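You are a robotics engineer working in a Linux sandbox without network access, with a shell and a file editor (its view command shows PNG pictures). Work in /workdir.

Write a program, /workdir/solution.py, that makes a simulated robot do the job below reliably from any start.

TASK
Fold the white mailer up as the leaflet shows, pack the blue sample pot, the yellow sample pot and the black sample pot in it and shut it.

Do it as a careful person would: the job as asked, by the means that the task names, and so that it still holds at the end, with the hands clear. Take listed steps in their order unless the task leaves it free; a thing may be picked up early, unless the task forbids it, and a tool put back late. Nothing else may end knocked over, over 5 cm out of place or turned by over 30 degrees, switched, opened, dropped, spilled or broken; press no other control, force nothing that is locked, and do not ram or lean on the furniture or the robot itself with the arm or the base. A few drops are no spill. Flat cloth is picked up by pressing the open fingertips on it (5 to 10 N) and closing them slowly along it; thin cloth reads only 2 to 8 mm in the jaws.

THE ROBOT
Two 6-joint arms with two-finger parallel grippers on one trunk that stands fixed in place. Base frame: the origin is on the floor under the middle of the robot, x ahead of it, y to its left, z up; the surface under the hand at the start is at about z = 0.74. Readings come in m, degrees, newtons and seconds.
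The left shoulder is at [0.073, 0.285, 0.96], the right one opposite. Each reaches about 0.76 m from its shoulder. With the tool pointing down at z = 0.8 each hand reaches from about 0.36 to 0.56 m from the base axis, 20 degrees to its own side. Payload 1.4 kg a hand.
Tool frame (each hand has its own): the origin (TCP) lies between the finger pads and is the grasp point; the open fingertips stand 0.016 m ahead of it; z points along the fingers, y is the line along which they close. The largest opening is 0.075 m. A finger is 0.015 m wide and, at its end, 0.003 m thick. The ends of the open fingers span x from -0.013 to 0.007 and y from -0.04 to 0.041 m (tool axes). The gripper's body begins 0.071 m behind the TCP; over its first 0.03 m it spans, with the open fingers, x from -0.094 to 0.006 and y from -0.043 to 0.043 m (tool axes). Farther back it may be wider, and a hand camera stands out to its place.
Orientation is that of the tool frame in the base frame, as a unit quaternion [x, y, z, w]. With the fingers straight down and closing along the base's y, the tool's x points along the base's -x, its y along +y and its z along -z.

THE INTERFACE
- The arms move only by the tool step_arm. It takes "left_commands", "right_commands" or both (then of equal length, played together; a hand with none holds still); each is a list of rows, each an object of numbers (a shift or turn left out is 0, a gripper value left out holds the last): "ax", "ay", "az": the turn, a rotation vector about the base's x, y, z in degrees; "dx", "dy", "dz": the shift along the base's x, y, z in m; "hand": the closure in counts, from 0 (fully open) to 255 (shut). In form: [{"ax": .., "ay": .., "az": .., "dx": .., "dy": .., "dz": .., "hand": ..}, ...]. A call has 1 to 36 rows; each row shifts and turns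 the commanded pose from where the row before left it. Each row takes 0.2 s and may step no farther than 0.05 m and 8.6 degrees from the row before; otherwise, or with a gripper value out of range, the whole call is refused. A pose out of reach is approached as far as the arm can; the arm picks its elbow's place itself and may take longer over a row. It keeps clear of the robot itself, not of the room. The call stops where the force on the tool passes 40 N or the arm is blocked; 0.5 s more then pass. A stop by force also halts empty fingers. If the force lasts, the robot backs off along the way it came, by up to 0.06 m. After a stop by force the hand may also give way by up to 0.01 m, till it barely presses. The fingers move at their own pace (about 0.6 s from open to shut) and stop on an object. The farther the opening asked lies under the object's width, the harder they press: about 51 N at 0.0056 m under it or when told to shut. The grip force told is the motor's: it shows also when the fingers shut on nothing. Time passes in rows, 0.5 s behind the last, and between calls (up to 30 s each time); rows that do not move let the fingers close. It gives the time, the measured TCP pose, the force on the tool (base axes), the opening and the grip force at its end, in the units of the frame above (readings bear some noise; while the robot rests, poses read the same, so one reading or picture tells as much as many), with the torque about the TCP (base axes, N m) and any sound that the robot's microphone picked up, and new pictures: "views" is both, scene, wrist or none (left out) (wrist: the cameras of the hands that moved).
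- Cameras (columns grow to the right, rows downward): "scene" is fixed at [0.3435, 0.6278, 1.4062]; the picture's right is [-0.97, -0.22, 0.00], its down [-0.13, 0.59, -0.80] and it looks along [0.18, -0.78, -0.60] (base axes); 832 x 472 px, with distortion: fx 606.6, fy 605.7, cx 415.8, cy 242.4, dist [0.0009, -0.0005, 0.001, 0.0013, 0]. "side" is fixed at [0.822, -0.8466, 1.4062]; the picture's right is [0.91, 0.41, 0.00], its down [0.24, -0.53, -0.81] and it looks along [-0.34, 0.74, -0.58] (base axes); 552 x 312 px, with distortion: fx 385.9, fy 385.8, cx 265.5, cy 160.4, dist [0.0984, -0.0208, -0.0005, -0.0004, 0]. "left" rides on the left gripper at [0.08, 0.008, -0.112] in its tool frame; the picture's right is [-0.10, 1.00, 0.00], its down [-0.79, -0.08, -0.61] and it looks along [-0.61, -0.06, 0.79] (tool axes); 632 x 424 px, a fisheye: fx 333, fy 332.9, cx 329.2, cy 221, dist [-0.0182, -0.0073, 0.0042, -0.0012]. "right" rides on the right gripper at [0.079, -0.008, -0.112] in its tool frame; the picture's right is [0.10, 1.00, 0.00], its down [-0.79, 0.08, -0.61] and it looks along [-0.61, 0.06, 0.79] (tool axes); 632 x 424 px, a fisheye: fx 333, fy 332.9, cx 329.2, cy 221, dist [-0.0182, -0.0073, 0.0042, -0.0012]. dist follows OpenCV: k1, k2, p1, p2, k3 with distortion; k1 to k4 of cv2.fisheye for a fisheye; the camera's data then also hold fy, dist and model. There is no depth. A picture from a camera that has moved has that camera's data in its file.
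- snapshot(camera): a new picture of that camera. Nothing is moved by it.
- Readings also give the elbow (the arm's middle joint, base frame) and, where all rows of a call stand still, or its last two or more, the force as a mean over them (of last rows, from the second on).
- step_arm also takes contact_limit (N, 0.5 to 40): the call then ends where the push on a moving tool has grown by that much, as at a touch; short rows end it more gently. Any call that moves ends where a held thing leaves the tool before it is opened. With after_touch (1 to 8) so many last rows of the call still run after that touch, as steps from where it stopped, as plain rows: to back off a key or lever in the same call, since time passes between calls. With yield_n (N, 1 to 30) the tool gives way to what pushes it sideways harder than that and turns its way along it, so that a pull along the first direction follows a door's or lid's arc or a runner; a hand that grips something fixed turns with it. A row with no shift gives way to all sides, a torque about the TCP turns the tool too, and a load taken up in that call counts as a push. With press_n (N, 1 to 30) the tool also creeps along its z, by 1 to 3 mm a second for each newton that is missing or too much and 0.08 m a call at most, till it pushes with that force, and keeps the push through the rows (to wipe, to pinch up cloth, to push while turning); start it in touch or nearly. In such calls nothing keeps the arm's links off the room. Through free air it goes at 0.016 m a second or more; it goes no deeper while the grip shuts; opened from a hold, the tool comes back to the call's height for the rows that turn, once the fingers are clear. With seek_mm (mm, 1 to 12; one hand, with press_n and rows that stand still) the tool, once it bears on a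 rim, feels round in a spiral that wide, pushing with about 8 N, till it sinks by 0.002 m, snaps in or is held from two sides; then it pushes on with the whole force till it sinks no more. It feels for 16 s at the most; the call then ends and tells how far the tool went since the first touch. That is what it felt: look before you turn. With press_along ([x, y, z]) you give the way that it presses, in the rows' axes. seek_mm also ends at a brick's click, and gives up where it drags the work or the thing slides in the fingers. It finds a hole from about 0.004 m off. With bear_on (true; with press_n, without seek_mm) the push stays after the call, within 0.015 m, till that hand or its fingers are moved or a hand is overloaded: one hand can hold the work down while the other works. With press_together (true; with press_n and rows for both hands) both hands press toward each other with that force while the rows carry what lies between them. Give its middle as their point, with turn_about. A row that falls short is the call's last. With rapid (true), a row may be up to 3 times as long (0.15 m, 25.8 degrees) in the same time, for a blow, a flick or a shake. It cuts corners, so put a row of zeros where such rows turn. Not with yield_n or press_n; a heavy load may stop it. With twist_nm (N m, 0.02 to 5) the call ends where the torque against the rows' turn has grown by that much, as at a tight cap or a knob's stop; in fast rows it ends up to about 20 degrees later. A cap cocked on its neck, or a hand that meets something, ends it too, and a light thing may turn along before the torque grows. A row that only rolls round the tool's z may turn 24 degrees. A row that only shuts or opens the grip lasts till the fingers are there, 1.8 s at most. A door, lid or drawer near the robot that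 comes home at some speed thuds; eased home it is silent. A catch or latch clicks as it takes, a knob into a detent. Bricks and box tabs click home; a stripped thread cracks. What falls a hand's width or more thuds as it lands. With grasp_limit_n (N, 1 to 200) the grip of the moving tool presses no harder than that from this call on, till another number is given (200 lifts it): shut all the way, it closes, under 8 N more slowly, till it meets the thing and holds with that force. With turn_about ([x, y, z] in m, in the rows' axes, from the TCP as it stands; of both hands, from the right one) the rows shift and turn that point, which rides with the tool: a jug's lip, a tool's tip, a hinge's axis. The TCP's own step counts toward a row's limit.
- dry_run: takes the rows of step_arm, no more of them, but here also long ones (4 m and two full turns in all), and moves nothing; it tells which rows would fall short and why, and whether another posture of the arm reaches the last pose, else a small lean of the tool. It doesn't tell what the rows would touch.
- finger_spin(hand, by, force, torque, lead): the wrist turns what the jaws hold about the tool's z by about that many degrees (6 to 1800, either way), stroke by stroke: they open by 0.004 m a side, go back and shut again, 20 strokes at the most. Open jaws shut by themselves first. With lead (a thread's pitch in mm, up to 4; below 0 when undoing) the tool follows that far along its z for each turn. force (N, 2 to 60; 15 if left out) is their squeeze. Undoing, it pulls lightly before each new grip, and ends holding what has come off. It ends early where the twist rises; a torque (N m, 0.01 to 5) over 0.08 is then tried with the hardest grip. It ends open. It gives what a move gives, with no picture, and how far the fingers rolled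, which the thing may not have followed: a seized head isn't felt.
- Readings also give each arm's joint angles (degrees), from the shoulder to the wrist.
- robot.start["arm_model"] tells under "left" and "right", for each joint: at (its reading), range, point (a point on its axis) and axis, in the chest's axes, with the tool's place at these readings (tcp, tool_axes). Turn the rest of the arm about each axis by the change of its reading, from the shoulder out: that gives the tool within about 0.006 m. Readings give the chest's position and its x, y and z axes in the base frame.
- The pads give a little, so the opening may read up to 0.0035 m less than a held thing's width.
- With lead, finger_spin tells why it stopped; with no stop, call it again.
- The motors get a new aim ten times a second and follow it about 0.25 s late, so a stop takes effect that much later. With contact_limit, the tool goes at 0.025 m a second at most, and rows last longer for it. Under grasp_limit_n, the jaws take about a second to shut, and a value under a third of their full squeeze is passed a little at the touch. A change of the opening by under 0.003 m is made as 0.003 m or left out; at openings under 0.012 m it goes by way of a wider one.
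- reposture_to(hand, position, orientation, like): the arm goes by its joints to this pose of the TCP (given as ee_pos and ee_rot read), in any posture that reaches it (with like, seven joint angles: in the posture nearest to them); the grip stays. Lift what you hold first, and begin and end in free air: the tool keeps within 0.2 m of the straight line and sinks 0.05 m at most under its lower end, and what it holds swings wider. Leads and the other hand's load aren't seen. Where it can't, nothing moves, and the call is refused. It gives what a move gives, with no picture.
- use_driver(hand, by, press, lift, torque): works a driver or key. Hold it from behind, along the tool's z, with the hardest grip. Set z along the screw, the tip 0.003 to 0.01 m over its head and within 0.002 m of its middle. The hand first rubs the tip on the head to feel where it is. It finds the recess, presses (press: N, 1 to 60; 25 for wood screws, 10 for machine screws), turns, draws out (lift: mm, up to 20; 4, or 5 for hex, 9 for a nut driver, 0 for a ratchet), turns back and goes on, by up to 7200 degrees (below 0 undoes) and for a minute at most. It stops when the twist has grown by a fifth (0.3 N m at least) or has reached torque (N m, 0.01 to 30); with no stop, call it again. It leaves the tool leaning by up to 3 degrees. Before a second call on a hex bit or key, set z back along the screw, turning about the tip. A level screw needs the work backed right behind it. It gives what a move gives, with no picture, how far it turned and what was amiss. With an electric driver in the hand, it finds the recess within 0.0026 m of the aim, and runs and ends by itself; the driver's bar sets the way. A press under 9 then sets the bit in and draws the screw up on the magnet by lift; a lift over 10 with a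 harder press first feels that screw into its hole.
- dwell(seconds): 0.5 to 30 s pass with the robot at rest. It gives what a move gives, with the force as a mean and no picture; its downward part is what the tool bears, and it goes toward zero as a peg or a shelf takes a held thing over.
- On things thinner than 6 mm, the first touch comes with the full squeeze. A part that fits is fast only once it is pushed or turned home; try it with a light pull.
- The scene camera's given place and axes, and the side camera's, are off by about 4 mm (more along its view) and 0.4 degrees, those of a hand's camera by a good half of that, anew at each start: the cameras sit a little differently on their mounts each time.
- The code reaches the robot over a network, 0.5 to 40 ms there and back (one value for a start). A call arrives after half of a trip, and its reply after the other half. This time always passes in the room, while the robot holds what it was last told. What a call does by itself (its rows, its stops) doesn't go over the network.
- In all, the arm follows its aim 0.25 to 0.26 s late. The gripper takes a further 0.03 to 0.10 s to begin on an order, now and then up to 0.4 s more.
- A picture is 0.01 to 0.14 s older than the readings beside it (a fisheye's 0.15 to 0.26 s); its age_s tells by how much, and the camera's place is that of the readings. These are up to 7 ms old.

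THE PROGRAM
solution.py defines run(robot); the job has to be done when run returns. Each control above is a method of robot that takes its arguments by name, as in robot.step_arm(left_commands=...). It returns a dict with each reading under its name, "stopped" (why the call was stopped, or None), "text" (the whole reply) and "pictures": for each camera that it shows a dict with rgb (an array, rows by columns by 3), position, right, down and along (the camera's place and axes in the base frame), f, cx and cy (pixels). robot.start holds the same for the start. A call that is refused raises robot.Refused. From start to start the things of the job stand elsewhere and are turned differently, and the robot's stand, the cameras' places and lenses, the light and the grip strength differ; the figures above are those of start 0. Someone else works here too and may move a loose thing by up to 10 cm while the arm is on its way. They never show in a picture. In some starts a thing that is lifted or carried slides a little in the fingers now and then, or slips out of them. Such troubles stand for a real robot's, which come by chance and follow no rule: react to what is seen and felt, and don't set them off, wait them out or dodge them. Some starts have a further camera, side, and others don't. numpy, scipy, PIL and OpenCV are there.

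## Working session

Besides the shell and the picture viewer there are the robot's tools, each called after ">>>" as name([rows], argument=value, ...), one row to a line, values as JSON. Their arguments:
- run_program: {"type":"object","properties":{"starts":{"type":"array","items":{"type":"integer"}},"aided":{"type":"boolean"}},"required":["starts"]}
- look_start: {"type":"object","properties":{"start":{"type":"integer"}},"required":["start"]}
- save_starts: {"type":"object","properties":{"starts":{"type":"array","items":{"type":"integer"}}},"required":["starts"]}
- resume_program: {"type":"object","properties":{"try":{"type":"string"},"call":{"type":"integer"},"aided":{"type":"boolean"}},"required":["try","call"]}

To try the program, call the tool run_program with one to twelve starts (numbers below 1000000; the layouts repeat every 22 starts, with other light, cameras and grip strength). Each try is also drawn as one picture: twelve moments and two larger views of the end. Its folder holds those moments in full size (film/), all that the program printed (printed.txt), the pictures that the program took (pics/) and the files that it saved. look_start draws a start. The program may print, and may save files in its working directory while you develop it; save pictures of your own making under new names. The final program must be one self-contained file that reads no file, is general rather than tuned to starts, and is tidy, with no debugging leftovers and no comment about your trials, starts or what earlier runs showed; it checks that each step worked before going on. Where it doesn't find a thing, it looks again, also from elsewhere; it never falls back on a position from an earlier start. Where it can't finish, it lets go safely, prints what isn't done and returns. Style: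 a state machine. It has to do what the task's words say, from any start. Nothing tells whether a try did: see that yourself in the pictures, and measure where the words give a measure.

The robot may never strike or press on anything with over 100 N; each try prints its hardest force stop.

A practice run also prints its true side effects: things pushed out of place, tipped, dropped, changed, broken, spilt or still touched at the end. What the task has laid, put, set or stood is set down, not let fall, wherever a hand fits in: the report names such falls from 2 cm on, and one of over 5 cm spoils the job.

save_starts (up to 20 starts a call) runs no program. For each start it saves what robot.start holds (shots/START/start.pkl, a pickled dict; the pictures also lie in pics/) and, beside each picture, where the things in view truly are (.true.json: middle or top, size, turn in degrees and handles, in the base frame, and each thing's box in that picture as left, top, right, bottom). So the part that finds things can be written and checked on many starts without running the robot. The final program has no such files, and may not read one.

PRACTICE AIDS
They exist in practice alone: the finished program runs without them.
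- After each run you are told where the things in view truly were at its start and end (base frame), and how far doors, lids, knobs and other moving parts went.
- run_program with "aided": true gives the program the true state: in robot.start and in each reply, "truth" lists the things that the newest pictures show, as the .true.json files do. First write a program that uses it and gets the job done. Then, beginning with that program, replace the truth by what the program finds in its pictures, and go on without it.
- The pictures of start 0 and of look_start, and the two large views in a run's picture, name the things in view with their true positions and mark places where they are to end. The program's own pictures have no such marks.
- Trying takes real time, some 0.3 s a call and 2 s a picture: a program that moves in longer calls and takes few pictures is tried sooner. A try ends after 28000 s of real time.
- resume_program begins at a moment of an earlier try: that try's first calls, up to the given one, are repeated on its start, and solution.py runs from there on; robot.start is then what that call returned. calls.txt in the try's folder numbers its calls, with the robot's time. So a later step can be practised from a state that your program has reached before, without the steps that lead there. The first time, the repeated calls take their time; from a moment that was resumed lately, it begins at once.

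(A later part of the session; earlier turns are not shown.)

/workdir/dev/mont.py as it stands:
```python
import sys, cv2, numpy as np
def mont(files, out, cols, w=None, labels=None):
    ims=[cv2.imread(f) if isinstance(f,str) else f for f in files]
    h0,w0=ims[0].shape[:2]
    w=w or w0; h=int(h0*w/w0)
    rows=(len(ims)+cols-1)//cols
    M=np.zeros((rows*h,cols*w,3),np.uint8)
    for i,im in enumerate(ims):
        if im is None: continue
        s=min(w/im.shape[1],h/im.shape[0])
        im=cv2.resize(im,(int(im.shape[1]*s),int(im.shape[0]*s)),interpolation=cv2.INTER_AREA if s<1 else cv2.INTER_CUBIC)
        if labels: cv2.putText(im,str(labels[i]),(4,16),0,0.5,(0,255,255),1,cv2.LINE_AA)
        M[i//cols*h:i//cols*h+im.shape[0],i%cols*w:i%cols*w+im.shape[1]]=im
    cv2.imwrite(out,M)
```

```bash
cd /workdir; cat src/p3_robot.py
```

```text
# ---------------------------------------------------------------- the robot

JOINTS = [0, 1, 3, 4, 5, 6]
STIFFNESS = np.array([75e3, 75e3, 75e3, 11e3, 11e3, 10e3])  # of the joints, N mm per radian

Way = namedtuple('Way', 'pose jaws step force lever', defaults=(None,) * 5)


class Setback(Exception):
    """A step went wrong in a way that letting go and trying again may mend."""


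def way(frame, point, axes, jaws=None, push=None, step=None, lever=TIP):
    """The tool's point lever at a point of the frame, pressing with push; jaws is the opening."""
    axes = frame.R @ axes
    force = None if push is None else frame.R @ push
    return Way(Frame(frame @ point - axes @ lever, axes), jaws, step, force, lever)


def jaws(opening):
    return Way(jaws=opening)


PAUSE = Way()
Row = namedtuple('Row', 'command jaws way')


def between(start, end, step, turn):
    """Evenly spaced poses after start up to end, at most step and turn apart."""
    twist = start.twist_to(end)
    count = int(np.ceil(max(np.linalg.norm(twist[:3]) / step,
                            np.degrees(np.linalg.norm(twist[3:])) / turn, 0.5) - 1e-3))
    return [start.nudged(twist * k / count) for k in range(1, count + 1)]


def remaining(ways, first):
    """The waypoints from that one on, the first of them with the pose and opening then due."""
    if first == len(ways):
        return []
    due = ways[0]
    for target in ways[1:first + 1]:
        due = (target if target.pose else due)._replace(
            jaws=due.jaws if target.jaws is None else target.jaws)
    return [due, *ways[first + 1:]]


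class Arm:
    """An arm's kinematics, with a learnt linear model of how far the tool is off its readings."""
    SPREAD = np.r_[[0.025] * 6, [10] * 3, [0.015] * 3, [0.001] * 3, [0.003] * 6, [0.25] * 6,
                   [1] * 12, [2.5] * 3, [0.004] * 3]
    NOISE = np.diag([0.8] * 3 + [0.002] * 3) ** 2

    def __init__(self, start, hand):
        model = start['arm_model'][hand]
        chest = np.array(start['chest position'])
        self.zero = np.radians(model['at'])[JOINTS]
        self.low, self.high = np.radians(model['range'])[JOINTS].T
        self.points = 1000 * (chest + model['point'])[JOINTS]
        self.axes = unit(np.array(model['axis'])[JOINTS])
        self.tool = Frame(1000 * (chest + model['tcp']),
                          Rotation.from_matrix(np.transpose(model['tool_axes'])).as_matrix())
        self.forget()

    def forget(self):
        self.errors = np.zeros(len(self.SPREAD))
        self.covariance = np.diag(self.SPREAD ** 2)

    def links(self, q):
        """The tool's pose, its Jacobian, and each joint's place and link frame."""
        link, places, links = Frame(), [], []
        for point, axis, angle in zip(self.points, self.axes, q - self.zero):
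            places.append(link @ point)
            turn = rot(axis * angle)
            link = link @ Frame(point - turn @ point, turn)
            links.append(link)
        pose = link @ self.tool
        axes = np.array([link.R @ axis for link, axis in zip(links, self.axes)])
        return pose, np.vstack([np.cross(axes, pose.p - places).T, axes.T]), places, links

    def solve(self, pose, q=None):
        """Joint angles for a pose, and the degrees left to their limits (below 0: out of reach)."""
        q = self.zero if q is None else q
        weights = np.array([1, 1, 1, 200, 200, 200])
        for _ in range(50):
            now, jacobian = self.links(q)[:2]
            error, jacobian = weights * now.twist_to(pose), weights[:, None] * jacobian
            if np.linalg.norm(error) < 0.05:
                return q, np.degrees(np.minimum(q - self.low, self.high - q).min())
            step = np.linalg.solve(jacobian.T @ jacobian + 100 * np.eye(6), jacobian.T @ error)
            q = np.clip(q + step / max(1, abs(step).max() / 0.4), self.low - 0.2, self.high + 0.2)
        return q, -90

    def effects(self, q, lag=np.zeros(6), camera=False):
        """The twist of the tool (or of its camera) per unit of each error in the model."""
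        pose, jacobian, places, links = self.links(q)
        masses = [(1, 1.4, (places[1] + places[2]) / 2), (2, 1.0, (places[2] + places[3]) / 2),
                  (3, 0.8, places[4]), (5, 0.8, pose @ (-30, 0, -100))]
        torques = np.array([
            sum(jacobian[3:, j] @ np.cross(centre - places[j], [0, 0, -0.0098 * mass])
                for link, mass, centre in masses if j <= link) for j in range(6)])

        def shifts(axes):
            return np.vstack([axes, np.zeros((3, 3))])

        def turns(centre, axes):
            return np.vstack([np.cross(axes.T, pose.p - centre).T, axes])

        sag, play = jacobian * torques, jacobian * np.tanh(torques / 0.05)
        return np.hstack([jacobian, shifts(np.eye(3)), turns(places[0], np.eye(3)),
                          sag[:, 1:4] * [1, 1, 3], sag[:, 3:], play[:, 3:], jacobian * lag,
                          *[shifts(link.R) for link in links[:4]], camera * shifts(pose.R),
                          camera * turns(pose @ (80, 0, -112), pose.R)])

    def true(self, reading, q, lag=np.zeros(6)):
        return reading.nudged(self.effects(q, lag) @ self.errors)

    def command_for(self, pose, q):
        """The reading at which the tool truly has the pose, and the joint angles there."""
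        for _ in range(2):
            q = self.solve(pose.nudged(-self.effects(q) @ self.errors), q)[0]
        return pose.nudged(-self.effects(q) @ self.errors), q

    def spared(self, pose, q):
        """The pose, tilted about the fingertips as far as the wrist's range demands."""
        excess = q - np.clip(q, self.low + 0.05, self.high - 0.05)
        wrist = [joint for joint in (3, 4) if excess[joint]]
        if not wrist:
            return pose
        tilts = np.vstack([np.cross(np.eye(3), -pose.R @ TIP).T, np.eye(3)])
        gains = np.linalg.lstsq(self.links(q)[1], tilts, rcond=None)[0]
        tilt = np.linalg.lstsq(gains[wrist], -excess[wrist], rcond=None)[0]
        return pose.nudged(np.r_[0, 0, 0, np.clip(tilt, -0.15, 0.15)], pose @ TIP)

    def loaded(self, target, q):
        """The pose to aim for so that the soft joints press with the waypoint's force."""
        if target.force is None:
            return target.pose
        jacobian = self.links(self.solve(target.pose, q)[0])[1]
        wrench = np.r_[target.force, np.cross(target.pose.R @ target.lever, target.force)]
        return target.pose.nudged(jacobian @ (jacobian.T @ wrench / STIFFNESS))

    def learn(self, effects, correction, remaining):
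        """Takes in a camera's measured correction, and the covariance that remains of it."""
        spread = effects @ self.covariance @ effects.T + self.NOISE
        gain = self.covariance @ effects.T @ np.linalg.inv(spread)
        self.errors = self.errors + gain @ correction
        self.covariance = self.covariance - gain @ (spread - remaining) @ gain.T


class Bot:
    """Moves the hands through true poses and takes pictures."""
    HAND_SHAPE = [((-8, 0, -8), 25), ((-30, 0, -45), 50), ((-42, 0, -100), 62),
                  ((-42, 0, -170), 55), ((85, 0, -120), 22)]

    def __init__(self, robot):
        self.robot = robot
        self.state = robot.start
        self.arms = {hand: Arm(robot.start, hand) for hand in HANDS}
        self.commands = {hand: self.reading(hand) for hand in HANDS}
        self.adrift = set()  # hands whose commanded pose is unknown, as a row fell short
        self.clicks = 0

    def reading(self, hand):
        return Frame(1000 * np.array(self.state[hand + '_ee_pos']),
                     Rotation.from_quat(self.state[hand + '_ee_rot']).as_matrix())

    def joints(self, hand):
        return np.radians(self.state[hand + '_joint angles'])[JOINTS]

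    def width(self, hand):
        return 1000 * self.state[hand + '_gripper_width']

    def lag(self, hand):
        """How far each joint trails its command."""
        arm, q = self.arms[hand], self.joints(hand)
        lag = arm.solve(self.commands[hand], q)[0] - arm.solve(self.reading(hand), q)[0]
        return np.clip(lag, -0.012, 0.012)

    def pose(self, hand):
        return self.arms[hand].true(self.reading(hand), self.joints(hand), self.lag(hand))

    def aim(self, hand):
        arm, command = self.arms[hand], self.commands[hand]
        return arm.true(command, arm.solve(command, self.joints(hand))[0])

    def reaches(self, hand, target):
        """Whether a hand can take the pose, with its camera clear of the robot's chest."""
        arm = self.arms[hand]
        command, q = arm.command_for(target.pose, self.joints(hand))
        return (command @ (89, 0, -121))[0] > 180 and arm.solve(command, q)[1] > 6

    def rows(self, hand, ways, step, turn):
        """The rows that lead through the waypoints, by at most step and turn each."""
        arm, command, q = self.arms[hand], self.commands[hand], self.joints(hand)
        pose, rows = self.aim(hand), []
        for number, target in enumerate(ways):
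            end = pose if target.pose is None else arm.loaded(target, q)
            for part in between(pose, end, target.step or step, turn):
                goal, q = arm.command_for(part, q)
                for command in between(command, arm.spared(goal, q), 49, 8.55):
                    rows.append(Row(command, target.jaws, number))
            pose = end
        return rows

    def send(self, rows, squeeze):
        arguments = {} if squeeze is None else {'grasp_limit_n': squeeze}
        for hand in rows:
            arguments[hand + '_commands'] = commands = []
            for row in rows[hand]:
                twist = self.commands[hand].twist_to(row.command)
                values = np.r_[twist[:3] / 1000, np.degrees(twist[3:])]
                commands.append(dict(zip(('dx', 'dy', 'dz', 'ax', 'ay', 'az'), values.tolist())))
                if row.jaws is not None:
                    commands[-1]['hand'] = int(255 * (1 - min(row.jaws, OPEN) / OPEN))
                self.commands[hand] = row.command
        self.state = self.robot.step_arm(**arguments)
        heard = re.findall(r'^heard.*', self.state['text'], re.M)
        self.clicks += sum(line.count('click') for line in heard)

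    def anchor(self, hand):
        """Sets a hand's commanded pose to where it is."""
        reading = self.reading(hand)
        try:
            self.state = self.robot.reposture_to(
                hand=hand, position=list(self.state[hand + '_ee_pos']),
                orientation=list(self.state[hand + '_ee_rot']),
                like=list(self.state[hand + '_joint angles']))
        except self.robot.Refused:
            return
        self.commands[hand] = reading
        self.adrift.discard(hand)

    def play(self, rows, squeeze):
        """Plays rows in step for the hands. Gives the row in which they were cut short, if any."""
        count = max(map(len, rows.values()))
        for path in rows.values():
            path += path[-1:] * (count - len(path))
        for first in range(0, count, 36):
            self.send({hand: path[first:first + 36] for hand, path in rows.items()}, squeeze)
            text = self.state['text']
            if self.state['stopped']:
                self.commands = {hand: self.reading(hand) for hand in HANDS}
                self.adrift.clear()
                row = re.search(r'stopped in row (\d+)', text)
                return min(first + (int(row[1]) if row else 36), count) - 1
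            short = dict(re.findall(r'(left|right) hand out of reach.*?row (\d+)', text))
            if short:
                row = first + min(map(int, short.values())) - 1
                self.commands |= {hand: path[row].command for hand, path in rows.items()}
                self.adrift |= short.keys()
                return row
        return None

    def both(self, ways, step=30, turn=7.5, squeeze=None):
        """Moves each hand through its waypoints, leaving out those that it can't reach."""
        for _ in range(6):
            for hand in self.adrift & ways.keys():
                self.anchor(hand)
            resting = {hand: [Way(self.aim(hand))] for hand in HANDS if hand not in ways}
            rows = {hand: self.rows(hand, ways[hand], step, turn) for hand in ways}
            row, stopped = self.play(rows, squeeze), self.state['stopped']
            if row is None:
                return
            if stopped and 'left the tool' not in self.state['text']:
                raise Setback(stopped)
            # A flap that moves in the fingers ends the call too: go on from where it stopped.
            ways = {hand: remaining(ways[hand], path[row].way + (hand in self.adrift))
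                    for hand, path in rows.items()} | (resting if stopped else {})
            ways = {hand: rest for hand, rest in ways.items() if rest}
            if not ways:
                return
        raise Setback('the hands are kept from their way')

    def move(self, hand, *ways, **options):
        self.both({hand: ways}, **options)

    def grip(self, hand, squeeze):
        """Shuts the jaws with that force and gives the opening that is left."""
        self.move(hand, jaws(0), squeeze=squeeze)
        return self.width(hand)

    def relax(self, hand):
        """Stops a hand pressing."""
        self.move(hand, Way(self.pose(hand)))

    def wait(self, seconds):
        self.state = self.robot.dwell(seconds=seconds)

    def spheres(self, hand):
        """Spheres that roughly fill a hand and its arm."""
        pose = self.pose(hand)
        places = self.arms[hand].links(self.joints(hand))[2]
        joints = [pose @ (-42, 0, -200), places[3], places[2] + [0, 0, 30], places[1]]
        return [(pose @ centre, radius) for centre, radius in self.HAND_SHAPE] + [
            (a + (b - a) * share, 55) for a, b in zip(joints, joints[1:])
            for share in (0.25, 0.5, 0.75, 1)]

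    def camera_effects(self, hand):
        return self.arms[hand].effects(self.joints(hand), self.lag(hand), camera=True)

    def picture(self, camera):
        data = self.robot.snapshot(camera=camera)['pictures'][camera]
        axes = Rotation.from_matrix(np.transpose([data['right'], data['down'], data['along']]))
        pose = Frame(1000 * np.array(data['position']), axes.as_matrix())
        obstacles = [sphere for hand in HANDS if hand != camera for sphere in self.spheres(hand)]
        if camera not in HANDS:
            return Picture(data, pose, pose.p, np.diag([6] * 3 + [0.008] * 3) ** 2, obstacles)
        arm, effects, tcp = self.arms[camera], self.camera_effects(camera), self.reading(camera).p
        twist = effects @ arm.errors
        spread = effects @ arm.covariance @ effects.T + arm.NOISE
        return Picture(data, pose.nudged(twist, tcp), tcp + twist[:3], spread, obstacles)
```

```bash
cd /workdir; for s in 1 17 18 12; do echo "=== $s"; grep -n '== ' runs/086_start$s/log.txt | tail -5; done; grep -n '== fold_wings' -A75 runs/086_start1/log.txt | cut -c1-200
```

```text
=== 1
349:#397 t=695 real=936 == pack_pots right
352:#400 t=697 real=942 == fold_wings right
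387:#435 t=772 real=1087 == tuck_in right
398:#445 t=791 real=1127 == shut_lid right
407:#454 t=809 real=1150 == check right
=== 17
359:#438 t=758 real=1059 == pack_pots right
362:#441 t=761 real=1064 == fold_wings right
397:#476 t=835 real=1216 == tuck_in right
408:#486 t=855 real=1260 == shut_lid right
417:#495 t=873 real=1290 == check right
=== 18
346:#398 t=705 real=1008 == pack_pots left
349:#401 t=708 real=1013 == fold_wings left
384:#436 t=777 real=1162 == tuck_in left
395:#446 t=797 real=1205 == shut_lid left
404:#455 t=815 real=1238 == check left
=== 12
353:#426 t=731 real=1016 == pack_pots right
356:#429 t=733 real=1020 == fold_wings right
390:#464 t=802 real=1158 == tuck_in right
401:#474 t=822 real=1193 == shut_lid right
410:#483 t=839 real=1221 == check right
352:#400 t=697 real=942 == fold_wings right
353-   #401 l(-95 142 189) o(-56 28 -0.2) e(-0 1 -1) F(-1 0 -1) w74.8 r(-80 -152 186) o(64 27 -0.4) e(-5 1 -4) F(1 1 0) w75.0
354-  #403 look (392 9 -4) moved(0 0 -0) sup 0.84 err[0.1 0.1 0.3] l -4/-1 lW -0/1 lwt 97/82 liw 81/97 rW 1/1 rwt 95/81 riw 83/98
355-   #404 l(-84 346 160) o(4 15 -0.1) e(2 0 -0) F(-3 -1 -0) w74.8 r(-46 -370 156) o(5 14 0.3) e(-8 2 -4) F(-5 1 -2) w75.0
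356-   #405 r(57 -65 130) o(91 71 1.3) e(-4 -1 -2) F(-4 -1 2) w30.0
357-   #406 r(58 -65 129) o(90 70 0.9) e(-3 -1 -3) F(-1 0 -0) w2.2
358-   #407 r(57 -64 129) o(91 70 -0.7) e(-0 0 1) F(4 -0 -0) w2.2
359-   #408 l(61 117 126) o(-89 66 -0.7) e(2 2 -3) F(4 1 0) w27.9
360-   #409 l(59 116 128) o(-90 66 -0.2) e(1 1 -2) F(-1 0 0) w2.4
361-   #410 l(28 73 129) o(18 65 0.2) e(-1 0 -1) F(-4 5 -0) w2.5
362-   #411 l(-12 133 155) o(-33 66 -0.6) e(4 0 -1) F(4 -1 -2) w24.1
363-   #412 l(65 121 126) o(-90 72 -0.8) e(2 1 -4) F(5 3 -1) w64.1
364-   #413 l(56 66 129) o(-89 72 -0.2) e(0 7 -6) F(7 4 -2) w44.1
365-   #414 l(57 56 128) o(-89 71 -1.6) e(1 8 -4) F(-3 1 0) w14.3
366-   #415 l(58 54 127) o(-88 71 -1.9) e(-1 9 -4) F(-4 2 0) w6.4
367-   #416 l(58 54 127) o(-88 71 -1.8) e(-1 9 -4) F(-3 4 2) w6.4
368-   #417 l(59 56 128) o(-89 71 -1.4) e(0 1 0) F(4 -0 -0) w6.3
369-   #418 r(47 -149 143) o(91 53 0.5) e(-7 2 -6) F(7 -1 -1) w26.3
370-   #419 r(55 -118 129) o(89 64 -0.4) e(-5 -2 -0) F(-5 -0 2) w29.3
371-   #420 r(55 -117 128) o(89 64 -0.5) e(-5 -2 -1) F(0 -0 1) w2.4
372-   #421 r(25 -69 129) o(-17 65 0.2) e(-5 3 -0) F(0 -3 1) w2.4
373-   #422 r(-18 -133 154) o(34 65 -0.5) e(-4 -1 -3) F(1 2 -0) w24.4
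374-   #423 r(61 -119 127) o(91 70 0.5) e(-5 1 -5) F(5 -1 -1) w64.4
375-   #424 r(50 -61 130) o(91 70 -1.4) e(-8 -2 -5) F(-1 -0 -0) w44.5
376-   #425 r(62 -54 130) o(89 69 -1.6) e(4 -6 -2) F(-1 -3 1) w14.4
377-   #426 r(66 -54 129) o(88 69 -0.5) e(3 -8 -2) F(-0 -3 2) w3.8
378-   #427 r(65 -54 129) o(88 69 -0.6) e(3 -8 -2) F(-0 -4 2) w3.8
379-   #428 r(65 -54 130) o(89 69 -1.2) e(-0 -0 1) F(7 -1 0) w3.6
380-   #429 r(57 -62 127) o(89 70 -2.2) e(1 1 -2) F(3 1 0) w13.9
381-   #430 r(58 -63 127) o(89 70 -2.0) e(1 -0 -2) F(3 2 0) w3.8
382-   #431 r(58 -63 127) o(89 69 -2.4) e(-0 0 -0) F(-1 1 1) w4.1
383-   #432 l(54 143 143) o(-91 56 -0.3) e(-0 -1 -4) F(-0 -0 -1) w25.9
384-   #433 l(-93 139 190) o(-56 28 0.2) e(4 -1 0) F(2 -1 0) w75.0
385-  #435 look (392 0 -4) moved(7 -3 0) sup 0.68 err[-0.6  3.   0.7] lwt 96/82 liw 81/97 rW 172/4 rwt 93/81 riw 83/98
386-  MISFIT rW 172/4 
387-#435 t=772 real=1087 == tuck_in right
388-   #436 l(-88 354 158) o(4 15 -0.3) e(1 0 -2) F(0 -1 1) w75.0
389-   #437 r(115 20 127) o(107 69 0.7) e(-6 -0 2) F(-7 -2 0) w2.1
390-   #438 r(62 5 97) o(107 69 -59.1) e(-6 0 0) F(1 0 1) w2.1
391-   #439 l(-64 -13 146) o(0 9 0.2) e(2 2 -4) F(2 -2 0) w0.0
392-   #440 l(-71 -13 135) o(-0 15 -0.2) e(2 -0 12) F(1 -1 6) w0.0 r(2 -51 96) o(91 68 -59.2) e(-6 2 -1) F(0 -1 -0) w2.1
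393-   #441 l(-60 -11 97) o(1 40 0.5) e(-9 3 5) F(-2 -4 5) w0.0 r(2 -51 95) o(92 68 -60.2) e(12 -9 7) F(2 -1 -1) w2.2
394-   #442 l(-51 -19 87) o(0 51 -1.2) e(-15 -2 -6) F(-5 -1 3) w0.0 r(2 -51 95) o(91 68 -59.8) e(17 -11 10) F(3 -2 2) w2.1
395-   #443 l(-50 -18 88) o(0 51 -0.9) e(-17 -1 -10) F(-5 1 1) w0.0 r(2 -51 95) o(91 68 -59.8) e(17 -11 10) F(3 -0 2) w2.1
396-   #444 l(-45 -18 78) o(1 52 -1.4) e(-9 -0 -4) F(-4 1 3) w0.0 r(-9 -43 90) o(92 69 -71.3) e(12 -4 16) F(2 0 5) w3.8
397-   #445 l(-73 -14 80) o(0 50 0.0) e(2 1 -2) F(2 -1 -1) w0.0 r(-6 -47 90) o(91 70 -72.1) e(-9 7 5) F(-0 0 2) w2.8
398-#445 t=791 real=1127 == shut_lid right
399-   #446 l(-29 4 100) o(0 15 0.2) e(3 1 5) F(2 -2 2) w0.0
400-      true [ 30.5  -4.7 -11.4] 1 l 69 tf 103 lW 103 rW -9
401-   #448 r(-24 -147 94) o(90 54 -70.4) e(-6 3 -8) F(1 1 -3) w35.8
402-      true [ 25.7  -7.8 -12.5] 0 l 69 tf 103 lW 103 rW -12
403-   #450 l(-47 16 43) o(0 12 3.2) e(1 1 0) F(-5 5 1) w0.0
404-      true [ 25.7  -7.8 -12.5] 0 l 89 tf 90 lW 103 rW -27
405-   #453 l(-35 2 131) o(0 14 0.2) e(1 2 -5) F(1 1 -1) w0.0
406-      true [ 25.7  -7.8 -12.5] 0 l 89 tf 90 lW 103 rW -27
407-#454 t=809 real=1150 == check right
408-   #456 l(-49 164 189) o(-72 28 -0.1) e(2 1 -1) F(1 -1 1) w75.0 r(-121 -125 186) o(48 26 -0.4) e(-5 -0 -3) F(-1 -1 0) w74.8
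409-  #459 look (456 54 -0) moved(27 -8 -13) sup 0.81 err[-1.  -0.1  0.3] l 90/89 tf 85/90 lwt 102/82 liw 81/97 rW 100/-27 row 102/90
410-  MISFIT rW 100/-27 row 102/90 
411-   #460 l(-126 307 158) o(-0 15 -0.5) e(0 1 -2) F(-4 -1 -1) w75.0 r(-132 -415 157) o(1 14 0.1) e(-6 -1 -3) F(-5 3 -2) w74.8
412-DONE
413-#460 t=822 real=1166 end
```

```bash
cd /workdir; for s in 17 18 12; do echo "=== $s"; grep '== fold_wings' -A34 runs/086_start$s/log.txt | cut -c1-130; done
```

```text
=== 17
#441 t=761 real=1064 == fold_wings right
   #442 l(-76 154 192) o(-64 27 -0.1) e(-2 1 2) F(-2 1 -0) w75.0 r(-98 -139 185) o(56 27 -0.6) e(-1 2 -5) F(1 1 0) w74.6
  #444 look (383 10 4) moved(-0 -0 0) sup 0.81 err[0.  1.1 0.4] l -4/-0 lW -0/1 lwt 92/80 liw 90/99 rW 1/1 rwt 86/81 riw 91/99
   #445 l(-29 354 163) o(-5 15 -0.3) e(-3 0 3) F(1 -1 0) w75.0 r(-86 -363 155) o(-4 14 0.3) e(-4 1 -5) F(2 -0 1) w74.6
   #446 r(58 -62 125) o(90 71 2.8) e(-4 1 -7) F(3 -1 1) w30.1
   #447 r(59 -63 124) o(90 71 2.4) e(-3 1 -8) F(1 0 -1) w2.2
   #448 r(59 -62 124) o(90 71 2.4) e(-0 0 -0) F(1 -2 5) w2.2
   #449 l(60 114 131) o(-90 66 -3.0) e(-2 -0 1) F(2 1 0) w28.6
   #450 l(61 115 130) o(-90 65 -2.2) e(-2 1 1) F(1 1 1) w2.4
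   #451 l(30 74 132) o(17 63 0.6) e(-2 1 1) F(-2 3 0) w2.4
   #452 l(-11 132 161) o(-34 63 -1.4) e(-0 -1 2) F(2 -2 -3) w24.2
   #453 l(64 123 134) o(-90 72 -2.1) e(-1 1 1) F(7 3 -2) w64.0
   #454 l(53 63 133) o(-90 71 -1.3) e(-5 3 -3) F(5 2 -1) w44.0
   #455 l(58 57 130) o(-88 70 -2.1) e(0 8 -2) F(-2 3 0) w12.5
   #456 l(61 55 130) o(-89 70 -2.4) e(-1 8 -2) F(-3 5 1) w6.4
   #457 l(61 55 130) o(-89 70 -2.4) e(-1 8 -2) F(-3 4 0) w6.4
   #458 l(60 55 130) o(-89 70 -1.8) e(-1 -0 0) F(1 -0 0) w6.2
   #459 r(53 -149 141) o(91 54 2.0) e(-4 1 -8) F(-1 -0 -1) w26.2
   #460 r(54 -114 122) o(89 65 1.3) e(-4 -0 -8) F(2 -2 0) w29.3
   #461 r(57 -116 122) o(88 64 0.4) e(-1 -2 -8) F(0 -0 0) w2.6
   #462 r(23 -74 123) o(-19 63 -1.1) e(-5 -1 -8) F(-1 -4 -0) w2.4
   #463 r(-19 -132 154) o(33 64 0.8) e(-3 -1 -5) F(3 1 -2) w24.4
   #464 r(46 -125 125) o(88 70 2.1) e(-7 -1 -8) F(4 -3 -2) w64.5
   #465 r(41 -63 130) o(89 71 0.5) e(-5 -1 -7) F(2 -1 1) w44.4
   #466 r(51 -60 129) o(86 70 0.3) e(3 -10 -4) F(-0 -4 1) w13.0
   #467 r(55 -60 129) o(86 69 0.9) e(4 -12 -5) F(-6 -4 4) w4.0
   #468 r(54 -59 129) o(86 70 0.8) e(3 -11 -4) F(0 -4 -1) w3.1
   #469 r(52 -59 128) o(86 69 0.1) e(-1 -0 -1) F(9 -4 -0) w2.9
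   #470 r(51 -63 128) o(88 70 -1.3) e(4 0 -3) F(1 1 -0) w13.9
   #471 r(52 -64 128) o(87 70 -1.3) e(4 -0 -3) F(1 2 1) w4.8
   #472 r(50 -63 128) o(87 70 -0.7) e(-2 1 -0) F(3 -1 2) w2.4
   #473 l(49 147 147) o(-93 55 -1.4) e(-4 0 -2) F(-1 -1 -2) w26.4
   #474 l(-77 148 192) o(-63 28 -0.1) e(2 -2 2) F(-0 0 1) w75.0
  #476 look (376 7 2) moved(8 -2 -1) sup 0.72 err[1.8 2.6 0.1] lwt 92/80 liw 90/99 rW 172/4 riw 92/99
  MISFIT rW 172/4 
=== 18
#401 t=708 real=1013 == fold_wings left
   #402 l(-94 147 186) o(-59 27 -0.1) e(-5 2 -4) F(-2 1 -1) w75.0 r(-86 -148 191) o(61 28 -0.3) e(-2 -0 1) F(1 1 0) w74.4
  #404 look (372 -15 -1) moved(-0 -0 -0) sup 0.83 err[ 0.6 -0.2  0.2] l -3/-0 lW -0/1 lwt 92/81 liw 85/98 rW 1/1 rwt 91/80 riw 88/
   #405 l(-53 373 156) o(0 14 -0.1) e(-5 -0 -4) F(-3 -1 -1) w75.0 r(-40 -345 161) o(2 15 0.4) e(-3 1 1) F(-4 2 -2) w74.4
   #406 r(61 -65 132) o(90 72 1.7) e(-2 -1 -1) F(2 -1 0) w30.0
   #407 r(61 -64 132) o(90 72 1.6) e(-2 -0 -1) F(2 -0 0) w2.1
   #408 r(60 -65 132) o(90 72 1.3) e(-0 -0 -0) F(3 -0 1) w2.1
   #409 l(59 114 128) o(-90 65 -1.3) e(-3 0 -3) F(4 1 -0) w27.9
   #410 l(60 116 126) o(-90 65 -0.9) e(-2 2 -4) F(7 1 -1) w2.4
   #411 l(26 69 127) o(17 63 0.7) e(-4 -1 -3) F(-2 5 -0) w2.4
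   #412 l(-15 130 156) o(-34 64 -0.4) e(-1 -1 -2) F(2 -2 -1) w24.0
   #413 l(59 119 127) o(-90 71 -1.1) e(-4 0 -5) F(4 2 0) w64.2
   #414 l(51 64 129) o(-89 71 -0.7) e(-6 5 -8) F(1 3 -0) w44.1
   #415 l(58 59 127) o(-88 70 -1.2) e(1 10 -5) F(0 3 0) w12.3
   #416 l(61 57 127) o(-88 70 -1.1) e(-1 10 -5) F(-2 4 0) w6.0
   #417 l(59 56 127) o(-88 70 -1.3) e(-2 10 -5) F(-3 5 1) w5.1
   #418 l(57 55 127) o(-89 70 -0.5) e(-1 -1 -0) F(2 0 0) w4.8
   #419 r(52 -150 149) o(91 55 1.0) e(-4 2 -1) F(-1 1 -1) w26.4
   #420 r(56 -123 131) o(88 66 -0.0) e(-0 -3 1) F(7 -3 -1) w29.4
   #421 r(60 -123 132) o(87 65 -1.0) e(4 -3 2) F(4 -0 1) w2.7
   #422 r(24 -72 132) o(-18 65 0.5) e(-2 4 2) F(-2 -5 0) w2.7
   #423 r(-19 -134 159) o(33 66 0.2) e(-0 2 2) F(4 0 -4) w24.6
   #424 r(55 -128 130) o(89 72 0.7) e(-3 -1 -2) F(3 -4 -2) w64.5
   #425 r(48 -66 135) o(89 72 -1.1) e(-3 -1 -1) F(1 -0 -1) w44.4
   #426 r(57 -59 135) o(88 71 -1.2) e(5 -5 3) F(-4 -1 2) w12.3
   #427 r(59 -59 134) o(87 71 -0.8) e(3 -7 3) F(-2 -3 1) w3.9
   #428 r(59 -59 134) o(87 71 -0.8) e(3 -7 3) F(-2 -2 1) w3.9
   #429 r(58 -57 135) o(88 71 -1.2) e(-1 1 1) F(2 -0 -2) w3.9
   #430 r(51 -65 133) o(89 72 -1.0) e(3 2 3) F(1 1 -1) w14.1
   #431 r(50 -67 134) o(89 72 -0.5) e(2 1 3) F(1 1 1) w2.4
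   #432 r(50 -67 135) o(89 72 -0.8) e(-0 0 1) F(7 -1 -2) w2.4
   #433 l(45 139 143) o(-93 55 -0.5) e(-5 0 -5) F(2 -0 -1) w25.8
   #434 l(-96 140 187) o(-58 28 0.1) e(-2 -1 -3) F(-1 2 -1) w74.4
  #436 look (362 -23 -2) moved(5 0 1) sup 0.73 err[1.6 2.1 1. ] lwt 94/81 liw 88/98 rW 172/4 rwt 88/80 riw 88/99
  MISFIT rW 172/4 
=== 12
#429 t=733 real=1020 == fold_wings right
   #430 l(-89 149 191) o(-59 28 -0.3) e(-1 2 1) F(-1 2 -0) w75.0 r(-88 -149 186) o(62 26 -0.7) e(-4 -1 -4) F(1 1 0) w75.0
  #432 look (388 7 -1) moved(1 1 -0) sup 0.77 err[-0.4  0.2 -0.2] l -2/0 lW -0/1 lwt 91/80 liw 83/99 rW 0/1 rwt 93/81 riw 86/99
   #433 l(-66 351 161) o(0 15 -0.3) e(-1 -1 1) F(-2 -1 -1) w75.0 r(-58 -368 156) o(2 14 0.2) e(-5 -0 -4) F(-2 2 -0) w75.0
   #434 r(56 -67 126) o(90 70 0.4) e(-5 -3 -5) F(-0 -1 1) w29.5
   #435 r(56 -67 127) o(90 71 0.3) e(-4 -3 -5) F(1 -1 0) w2.3
   #436 r(55 -68 128) o(91 70 -1.3) e(-1 -1 1) F(7 -1 0) w2.3
   #437 l(57 115 130) o(-89 66 0.2) e(-0 1 -0) F(0 1 1) w27.8
   #438 l(56 115 132) o(-89 66 0.7) e(-1 1 1) F(3 1 1) w2.5
   #439 l(26 68 132) o(18 66 -0.5) e(-1 -2 2) F(-2 3 1) w2.5
   #440 l(-17 130 158) o(-33 67 0.1) e(1 -0 2) F(3 -3 -2) w24.1
   #441 l(65 120 129) o(-90 72 0.5) e(1 3 -2) F(-3 -3 -0) w64.1
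   #442 l(55 63 131) o(-89 72 0.7) e(-1 6 -4) F(0 2 -0) w44.1
   #443 l(54 52 130) o(-89 72 -0.5) e(-2 7 -2) F(-2 1 -0) w14.0
   #444 l(57 49 129) o(-89 72 -0.6) e(-3 7 -2) F(-3 3 0) w6.5
   #445 l(57 49 129) o(-89 72 -0.7) e(-3 7 -2) F(-3 3 0) w6.5
   #446 l(57 50 130) o(-89 72 -0.2) e(0 1 0) F(-1 -0 1) w6.3
   #447 r(47 -154 144) o(91 53 -1.3) e(-7 -1 -6) F(4 -0 -1) w26.3
   #448 r(56 -121 128) o(90 64 -1.5) e(-3 -3 -3) F(3 -3 0) w29.3
   #449 r(57 -120 126) o(89 64 -2.0) e(-2 -3 -4) F(1 0 0) w2.4
   #450 r(25 -74 127) o(-17 65 0.0) e(-4 2 -2) F(-2 -5 2) w2.4
   #451 r(-20 -135 152) o(34 66 -1.7) e(-3 -0 -3) F(3 2 -1) w24.4
   #452 r(58 -125 127) o(90 70 -1.6) e(-5 -2 -5) F(6 -3 -3) w64.3
   #453 r(48 -69 128) o(90 70 -2.2) e(-7 -6 -8) F(0 -1 -3) w44.4
   #454 r(57 -65 127) o(88 69 -2.0) e(1 -13 -4) F(-0 -4 0) w14.0
   #455 r(60 -63 127) o(88 69 -1.4) e(-0 -13 -4) F(2 -5 1) w5.0
   #456 r(58 -61 127) o(88 69 -1.2) e(-3 -11 -5) F(-5 -4 1) w4.0
   #457 r(54 -60 127) o(89 69 -2.0) e(-3 1 0) F(6 -2 1) w3.9
   #458 r(55 -63 126) o(90 69 -2.2) e(-4 -2 -3) F(-1 0 1) w14.1
   #459 r(56 -64 126) o(90 70 -2.3) e(-4 -2 -3) F(-1 -0 1) w3.7
   #460 r(54 -64 127) o(90 69 -2.9) e(-2 -0 1) F(4 -1 -0) w3.7
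   #461 l(53 147 148) o(-90 56 0.6) e(-1 -1 -1) F(1 1 -3) w25.9
   #462 l(-84 146 192) o(-59 28 0.1) e(2 -1 2) F(1 -1 1) w74.9
  #464 look (389 6 -3) moved(1 1 -3) sup 0.74 err[ 0.7  2.3 -0.3] lwt 90/80 liw 84/99 rwt 88/81 riw 87/99
#464 t=802 real=1158 == tuck_in right
```

```bash
cd /workdir; cat dev/mk.py; ls dev; sed -n 1,200p dev/hooks.py 2>/dev/null | head -250
```

```text
#!/usr/bin/env python3
"mk.py [-r run:call] [-s stop,states] [-w watch,states] [-c cams] [-k keys] [-p patch.py] | final"
import argparse,glob
a=argparse.ArgumentParser(); a.add_argument('final',nargs='?')
for k in 'rswckp': a.add_argument('-'+k,default='')
a.add_argument('-o',action='store_true'); a=a.parse_args(); s=''.join(open(f).read() for f in sorted(glob.glob('/workdir/src/p*.py')))
if not a.final:
    L=lambda x:[v for v in x.split(',') if v]; r=None
    if a.r: r=[(sorted(glob.glob(f'/workdir/runs/{int(n.split("/")[0]):03d}_start{(n+"/*").split("/")[1]}'))[-1].split('/')[-1],int(c)) for n,c in (x.split(':') for x in L(a.r))]; print(r)
    s+=f'\nRESUME={r}; ORACLE={a.o}; STOP={L(a.s)}; WATCH={L(a.w)}; WATCHCAM={L(a.c or "side")}; KEYS={L(a.k)}\n'+(open(a.p).read() if a.p else '')+open('/workdir/dev/hooks.py').read()
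open('/workdir/solution.py','w').write(s)
__pycache__
avg_004_start2.npy
avg_004_start2.png
avg_004_start24.npy
avg_004_start24.png
box.py
cal.py
cal2.py
cal3.py
cal4.py
dry.py
ed.py
fake.py
fake2.py
fit.py
geo.py
hooks.py
leaf.png
lg.sh
lib.py
lib_old.py
m1.png
m2.png
mk.py
mont.py
mv.py
ov.sh
plan.py
plan2.py
plot.py
prim.py
reach.py
rect.png
rm.py
scan.py
shape.py
st.py
stiff.py
sv.py
t.py
t1.py
t2.py
t3.py
tab.py
tl.py
tm.py
top.py
tv.py
tv2.py
tv3.py
v.py


# ================= development hooks
import pickle as _pk, sys as _sys, time as _time, traceback as _tb
np.set_printoptions(precision=1,suppress=True,linewidth=200)
_ab=lambda k:''.join(w[0] for w in k.split()) if k!='left wing' and k!='right wing' else k[0]+'W'
_f=lambda v:'('+' '.join(f'{x:.0f}' for x in v)+')'
def _o(P):
    "heading, pitch, roll as in tool()"
    R=P.R@np.diag([-1.,1,-1]); return '({:.0f} {:.0f} {:.1f})'.format(*(Rotation.from_matrix(R).as_euler('ZXY',degrees=True)[[0,2,1]]*[1,-1,1]))
class _Spy:
    def __init__(s,robot,n=0): s.r=robot; s.n=n; s.start=robot.start; s.Refused=robot.Refused; s.T={}; s.t=0
    def __getattr__(s,k):
        def f(**kw):
            r=getattr(s.r,k)(**kw); s.n+=1; s.t=r.get("time_s") or s.t
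            if k=='snapshot':
                for t in r.get('truth') or []: s.T[t['name'].replace('white mailer','').strip().replace('lid wing','wing')]=dict(t,n=s.n)
            return r
        return f
def _truth(spy,age=3):
    T=spy.T; 
    if '' not in T: return None
    m=T['']; c=np.array(m['centre'][:2]); a0=np.radians(m['yaw']+90); z=0
    for k,v in {'back wall':(61.5,0),'front wall':(-61.5,0),'left outer wall':(0,93.2),'right outer wall':(0,-93.2)}.items():
        if k in T and T[k]['n']>=m['n']-1: z+=complex(*(np.array(T[k]['pivot'][:2])-c))*np.conj(complex(*v))
    a=a0+0.5*np.angle(z*np.exp(-1j*a0)) if z else a0
    return Mailer(on_table(*c*1000,np.degrees(a)),{k:T[k]['now'] for k in HINGES if k in T})
_D=dict(shots=[],states={},job=None,gauge=None)
def _w(f,name):
    def deco(g):
        old=getattr(f,name); setattr(f,name,lambda *a,**k:g(old,*a,**k))
    return deco
@_w(Bot,'picture')
def _(old,s,cam):
    p=old(s,cam); M=_truth(s.robot); j=_D['job']; _D['pics']=_D.get('pics',[])[-2:]+[p]
    _D['shots'].append(dict(n=s.robot.n,cam=cam,state=j.state,lens=dict(p.lens,rgb=cv2.imencode('.jpg',p.lens['rgb'],[1,96,cv2.IMWRITE_JPEG_SAMPLING_FACTOR,cv2.IMWRITE_JPEG_SAMPLING_FACTOR_444])[1]),pose=(p.pose.p,p.pose.R),pivot=p.pivot,spread=p.spread,obstacles=p.obstacles,true=M and (M.pose.p,M.pose.R,M.angles),model=j.mailer and (j.mailer.pose.p,j.mailer.pose.R,j.mailer.angles),holding=set(j.holding),pots={k:t['centre'] for k,t in s.robot.T.items() if k.endswith('pot') and 'centre' in t}))
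    return p
@_w(Bot,'send')
def _(old,s,rows,sq):
    old(s,rows,sq); j=_D['job']
    extra=[l[:(260 if 'reach' in l else 70)].replace('out of reach, approached as far as the arm can','SHORT') for l in s.state['text'].split('\n') if l and not l.startswith(('stops so far','time_s','left_','right_','chest','left joints','right joints'))]
    B=(j.box if j.mailer else WORLD)
    print(f'   #{s.robot.n}',*[f'{h[0]}{_f(B.inv()@s.pose(h)@TIP)} o{_o(B.inv()@s.pose(h))} e{_f(B.R.T@(s.reading(h).p-s.commands[h].p))} F{_f(B.R.T@s.state[h+"_ft_force"])} w{s.width(h):.1f}'+(f' g{s.state[h+"_finger_force"]:.0f}' if j.state=='latch_side' else '') for h in rows],*(['!']+extra if extra else []))
    if j.state in WATCH and not _D.get('in'):
        for c in WATCHCAM: _peek(j,{'hand':j.hand,'other':OTHER[j.hand]}.get(c,c))
        M=_truth(s.robot)
        if M: print('      true',_pose(M,j),s.robot.T['']['tilt'],*[f'{_ab(k)} {a:.0f}'+'?'*(s.robot.T.get(k,{'n':0})['n']<=s.robot.n-len(WATCHCAM)) for k,a in M.angles.items() if _ab(k) in KEYS or _ab(k) in [j.hand[0]+x[1:] for x in KEYS if x[0]=='h']])
def _peek(j,c):
    j.bot.picture(c)
def _pose(M,j):
    d=j.box.inv()@(_D['gauge'] or Frame())@M.pose; return np.r_[d.p[:2],d.yaw]
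@_w(Job,'look')
def _(old,s,*a,**k):
    e=s.mailer; _D['in']=1
    try: P=old(s,*a,**k)
    except Setback as x:
        if not ORACLE or 'not found' not in str(x): raise
        print('  ORACLE not found'); P=_D['pics'][-3:]
    finally: _D['in']=0
    M=_truth(s.bot.robot); d=e.pose.inv()@s.mailer.pose; m=s.mailer; _D['shots'][-1].update(fit=(m.pose.p,m.pose.R,m.angles),doubts=a[0] if a else None,gauge=_D['gauge'] and (_D['gauge'].p,_D['gauge'].R))
    o=f'  #{s.bot.robot.n} look {_f([*m.pose.p[:2],m.pose.yaw])} moved{_f([*d.p[:2],d.yaw])} sup {support(P,m)[0]:.2f}'
    ks=[h for h in HINGES if a and a[0] and h in a[0] or M and abs(M.angles[h]-m.angles[h])>5]
    if M: o+=f' err{_pose(M,s)}'
    print(o,' '.join(f'{_ab(h)} {m.angles[h]:.0f}'+(f'/{M.angles[h]:.0f}' if M else '') for h in ks))
    if M and _D['gauge']:
        bad={h:M.angles[h] for h in HINGES if abs(M.angles[h]-m.angles[h])>(5 if a and a[0] and h in a[0] else 12) and s.bot.robot.T.get(h,{'n':-9})['n']>=s.bot.robot.n-2}
        er=_pose(M,s); far=np.hypot(*er[:2])>5 or abs(er[2])>2.5
        show=[f'{_ab(h)} {m.angles[h]:.0f}/{a:.0f}' for h,a in bad.items() if not(h.endswith(('inner wall','wall top')) and a>60)]
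        if show or far: print('  ORACLE' if ORACLE else '  MISFIT',*show,f'pose{er}'*int(far))
        if (bad or far) and ORACLE: s.expect(bad,_D['gauge']@M.pose if far else None)
    return P
@_w(Job,'find_pots')
def _(old,s):
    old(s); T=s.bot.robot.T; G=_D['gauge'] or Frame()
    print(f'  #{s.bot.robot.n} pots far',s.table.far,*[f'{c}{_f(p)}'+(f'err{_f(p-(G@(np.array(T[c+" sample pot"]["centre"])*1000))[:2])}' if c+' sample pot' in T else '') for c,p in s.pots.items()])
@_w(Bot,'anchor')
def _(old,s,h):
    old(s,h); print(f'  #{s.robot.n} anchor',h,'refused'*(h in s.adrift))
@_w(Arm,'learn')
def _(old,s,H,c,r):
    old(s,H,c,r); _D.setdefault('cal',[]).append(f'{np.linalg.norm(c[:3]):.0f}/{np.degrees(np.linalg.norm(c[3:])):.1f}')
def _state(name):
    @_w(Job,name)
    def _(old,s):
        r=s.bot.robot; s.bot.robot=None; s.visits[s.state,s.hand]-=1; _D['states'][r.n]=_pk.dumps(_flat((s.__dict__,_D['gauge']))); s.bot.robot=r; s.visits[s.state,s.hand]+=1
        print(f'#{r.n} t={r.t:.0f} real={_time.time()-_D["t0"]:.0f} == {name} {s.hand}')
        if name in STOP: raise KeyboardInterrupt
        n=old(s)
        if name=='survey': _D['gauge']=None
        if name=='calibrate':
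            print('  cal',*_D.pop('cal',[])); M=_truth(r)
            if M: _D['gauge']=s.box@M.pose.inv(); print('  gauge',_f((s.box.p-M.pose.p)[:2]))
        return n
def _flat(o):
    if isinstance(o,(Frame,Mailer,Table,Bot,Arm)): return {'__c':type(o).__name__,'d':_flat(o.__dict__)}
    if type(o) is dict: return {k:_flat(v) for k,v in o.items() if k not in('pictures','truth')}
    if type(o) in(list,tuple): return type(o)(map(_flat,o))
    return o
def _fat(o):
    if type(o) is dict and '__c' in o: x=object.__new__(globals()[o['__c']]); x.__dict__.update(_fat(o['d'])); return x
    if type(o) is dict: return {k:_fat(v) for k,v in o.items()}
    if type(o) in(list,tuple): return type(o)(map(_fat,o))
    return o
_names=list(Job.__dict__); 
for _n in _names[_names.index('survey'):]:
    if callable(Job.__dict__[_n]) and not _n.startswith('_'): _state(_n)
def run(robot):
    so=_sys.stdout; _sys.stdout=open('log.txt','w',buffering=1); _D['t0']=_time.time()
    global RESUME
    if RESUME:
        def dist(r):
            q=_pk.loads(_pk.load(open(f'/workdir/runs/{r[0]}/states.pkl','rb'))[r[1]])[0]['bot']['d']['state']
            return sum(np.abs(np.subtract(q[k],robot.start[k])).sum() for k in ('left_joint angles','right_joint angles','time_s'))
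        RESUME=min(RESUME,key=dist); print('resume',RESUME,round(dist(RESUME),1))
    spy=_Spy(robot,RESUME[1] if RESUME else 0)
    if RESUME:
        st=_pk.load(open(f'/workdir/runs/{RESUME[0]}/states.pkl','rb')); _D['states']={k:v for k,v in st.items() if k<=RESUME[1]}
        d,_D['gauge']=_fat(_pk.loads(st[RESUME[1]])); job=object.__new__(Job); job.__dict__.update(d); job.bot.robot=spy
        if 'PATCH' in globals(): PATCH(job)
    else: job=Job(spy)
    _D['job']=job
    try:
        try: job.run(); print('DONE')
        except (Stuck,robot.Refused) as e: print('STUCK',job.state,e); job.let_go()
    except KeyboardInterrupt: pass
    except Exception: _tb.print_exc(file=_sys.stdout,limit=-4)
    finally:
        print(f'#{spy.n} t={spy.t:.0f} real={_time.time()-_D["t0"]:.0f} end')
        _pk.dump(_D['states'],open('states.pkl','wb')); _pk.dump(_D['shots'],open('shots2.pkl','wb')); _sys.stdout.close(); _sys.stdout=so
    print(*open('log.txt').read().split('\n')[-3:])
```

```bash
cd /workdir; ls runs/086_start1 runs/086_start1/film; sed -n 415,440p runs/086_start1/calls.txt | cut -c1-200; python3 dev/sv.py 86/1 433-435 -c 2 -w 632
```

```text
runs/086_start1:
calls.txt
film
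film.png
log.txt
pics
printed.txt
shots2.pkl
solution.py
states.pkl

runs/086_start1/film:
00_0s.png
01_49s.png
02_87s.png
03_126s.png
04_162s.png
05_244s.png
06_342s.png
07_502s.png
08_589s.png
09_732s.png
10_796s.png
11_822s.png
415 731.6 s step_arm
416 732.3 s step_arm
417 733.0 s step_arm
418 735.5 s step_arm
419 737.2 s step_arm
420 739.3 s step_arm
421 744.7 s step_arm
422 748.8 s step_arm
423 751.3 s step_arm
424 753.9 s step_arm
425 755.9 s step_arm
426 756.9 s step_arm
427 757.6 s step_arm
428 758.3 s step_arm
429 760.9 s step_arm
430 766.4 s step_arm
431 767.1 s step_arm
432 769.7 s step_arm
433 771.6 s step_arm
434 771.6 s snapshot
435 771.7 s snapshot
436 774.0 s step_arm
437 776.4 s step_arm
438 780.3 s step_arm
439 784.1 s step_arm
440 785.4 s step_arm
['434 left', '435 right']
```

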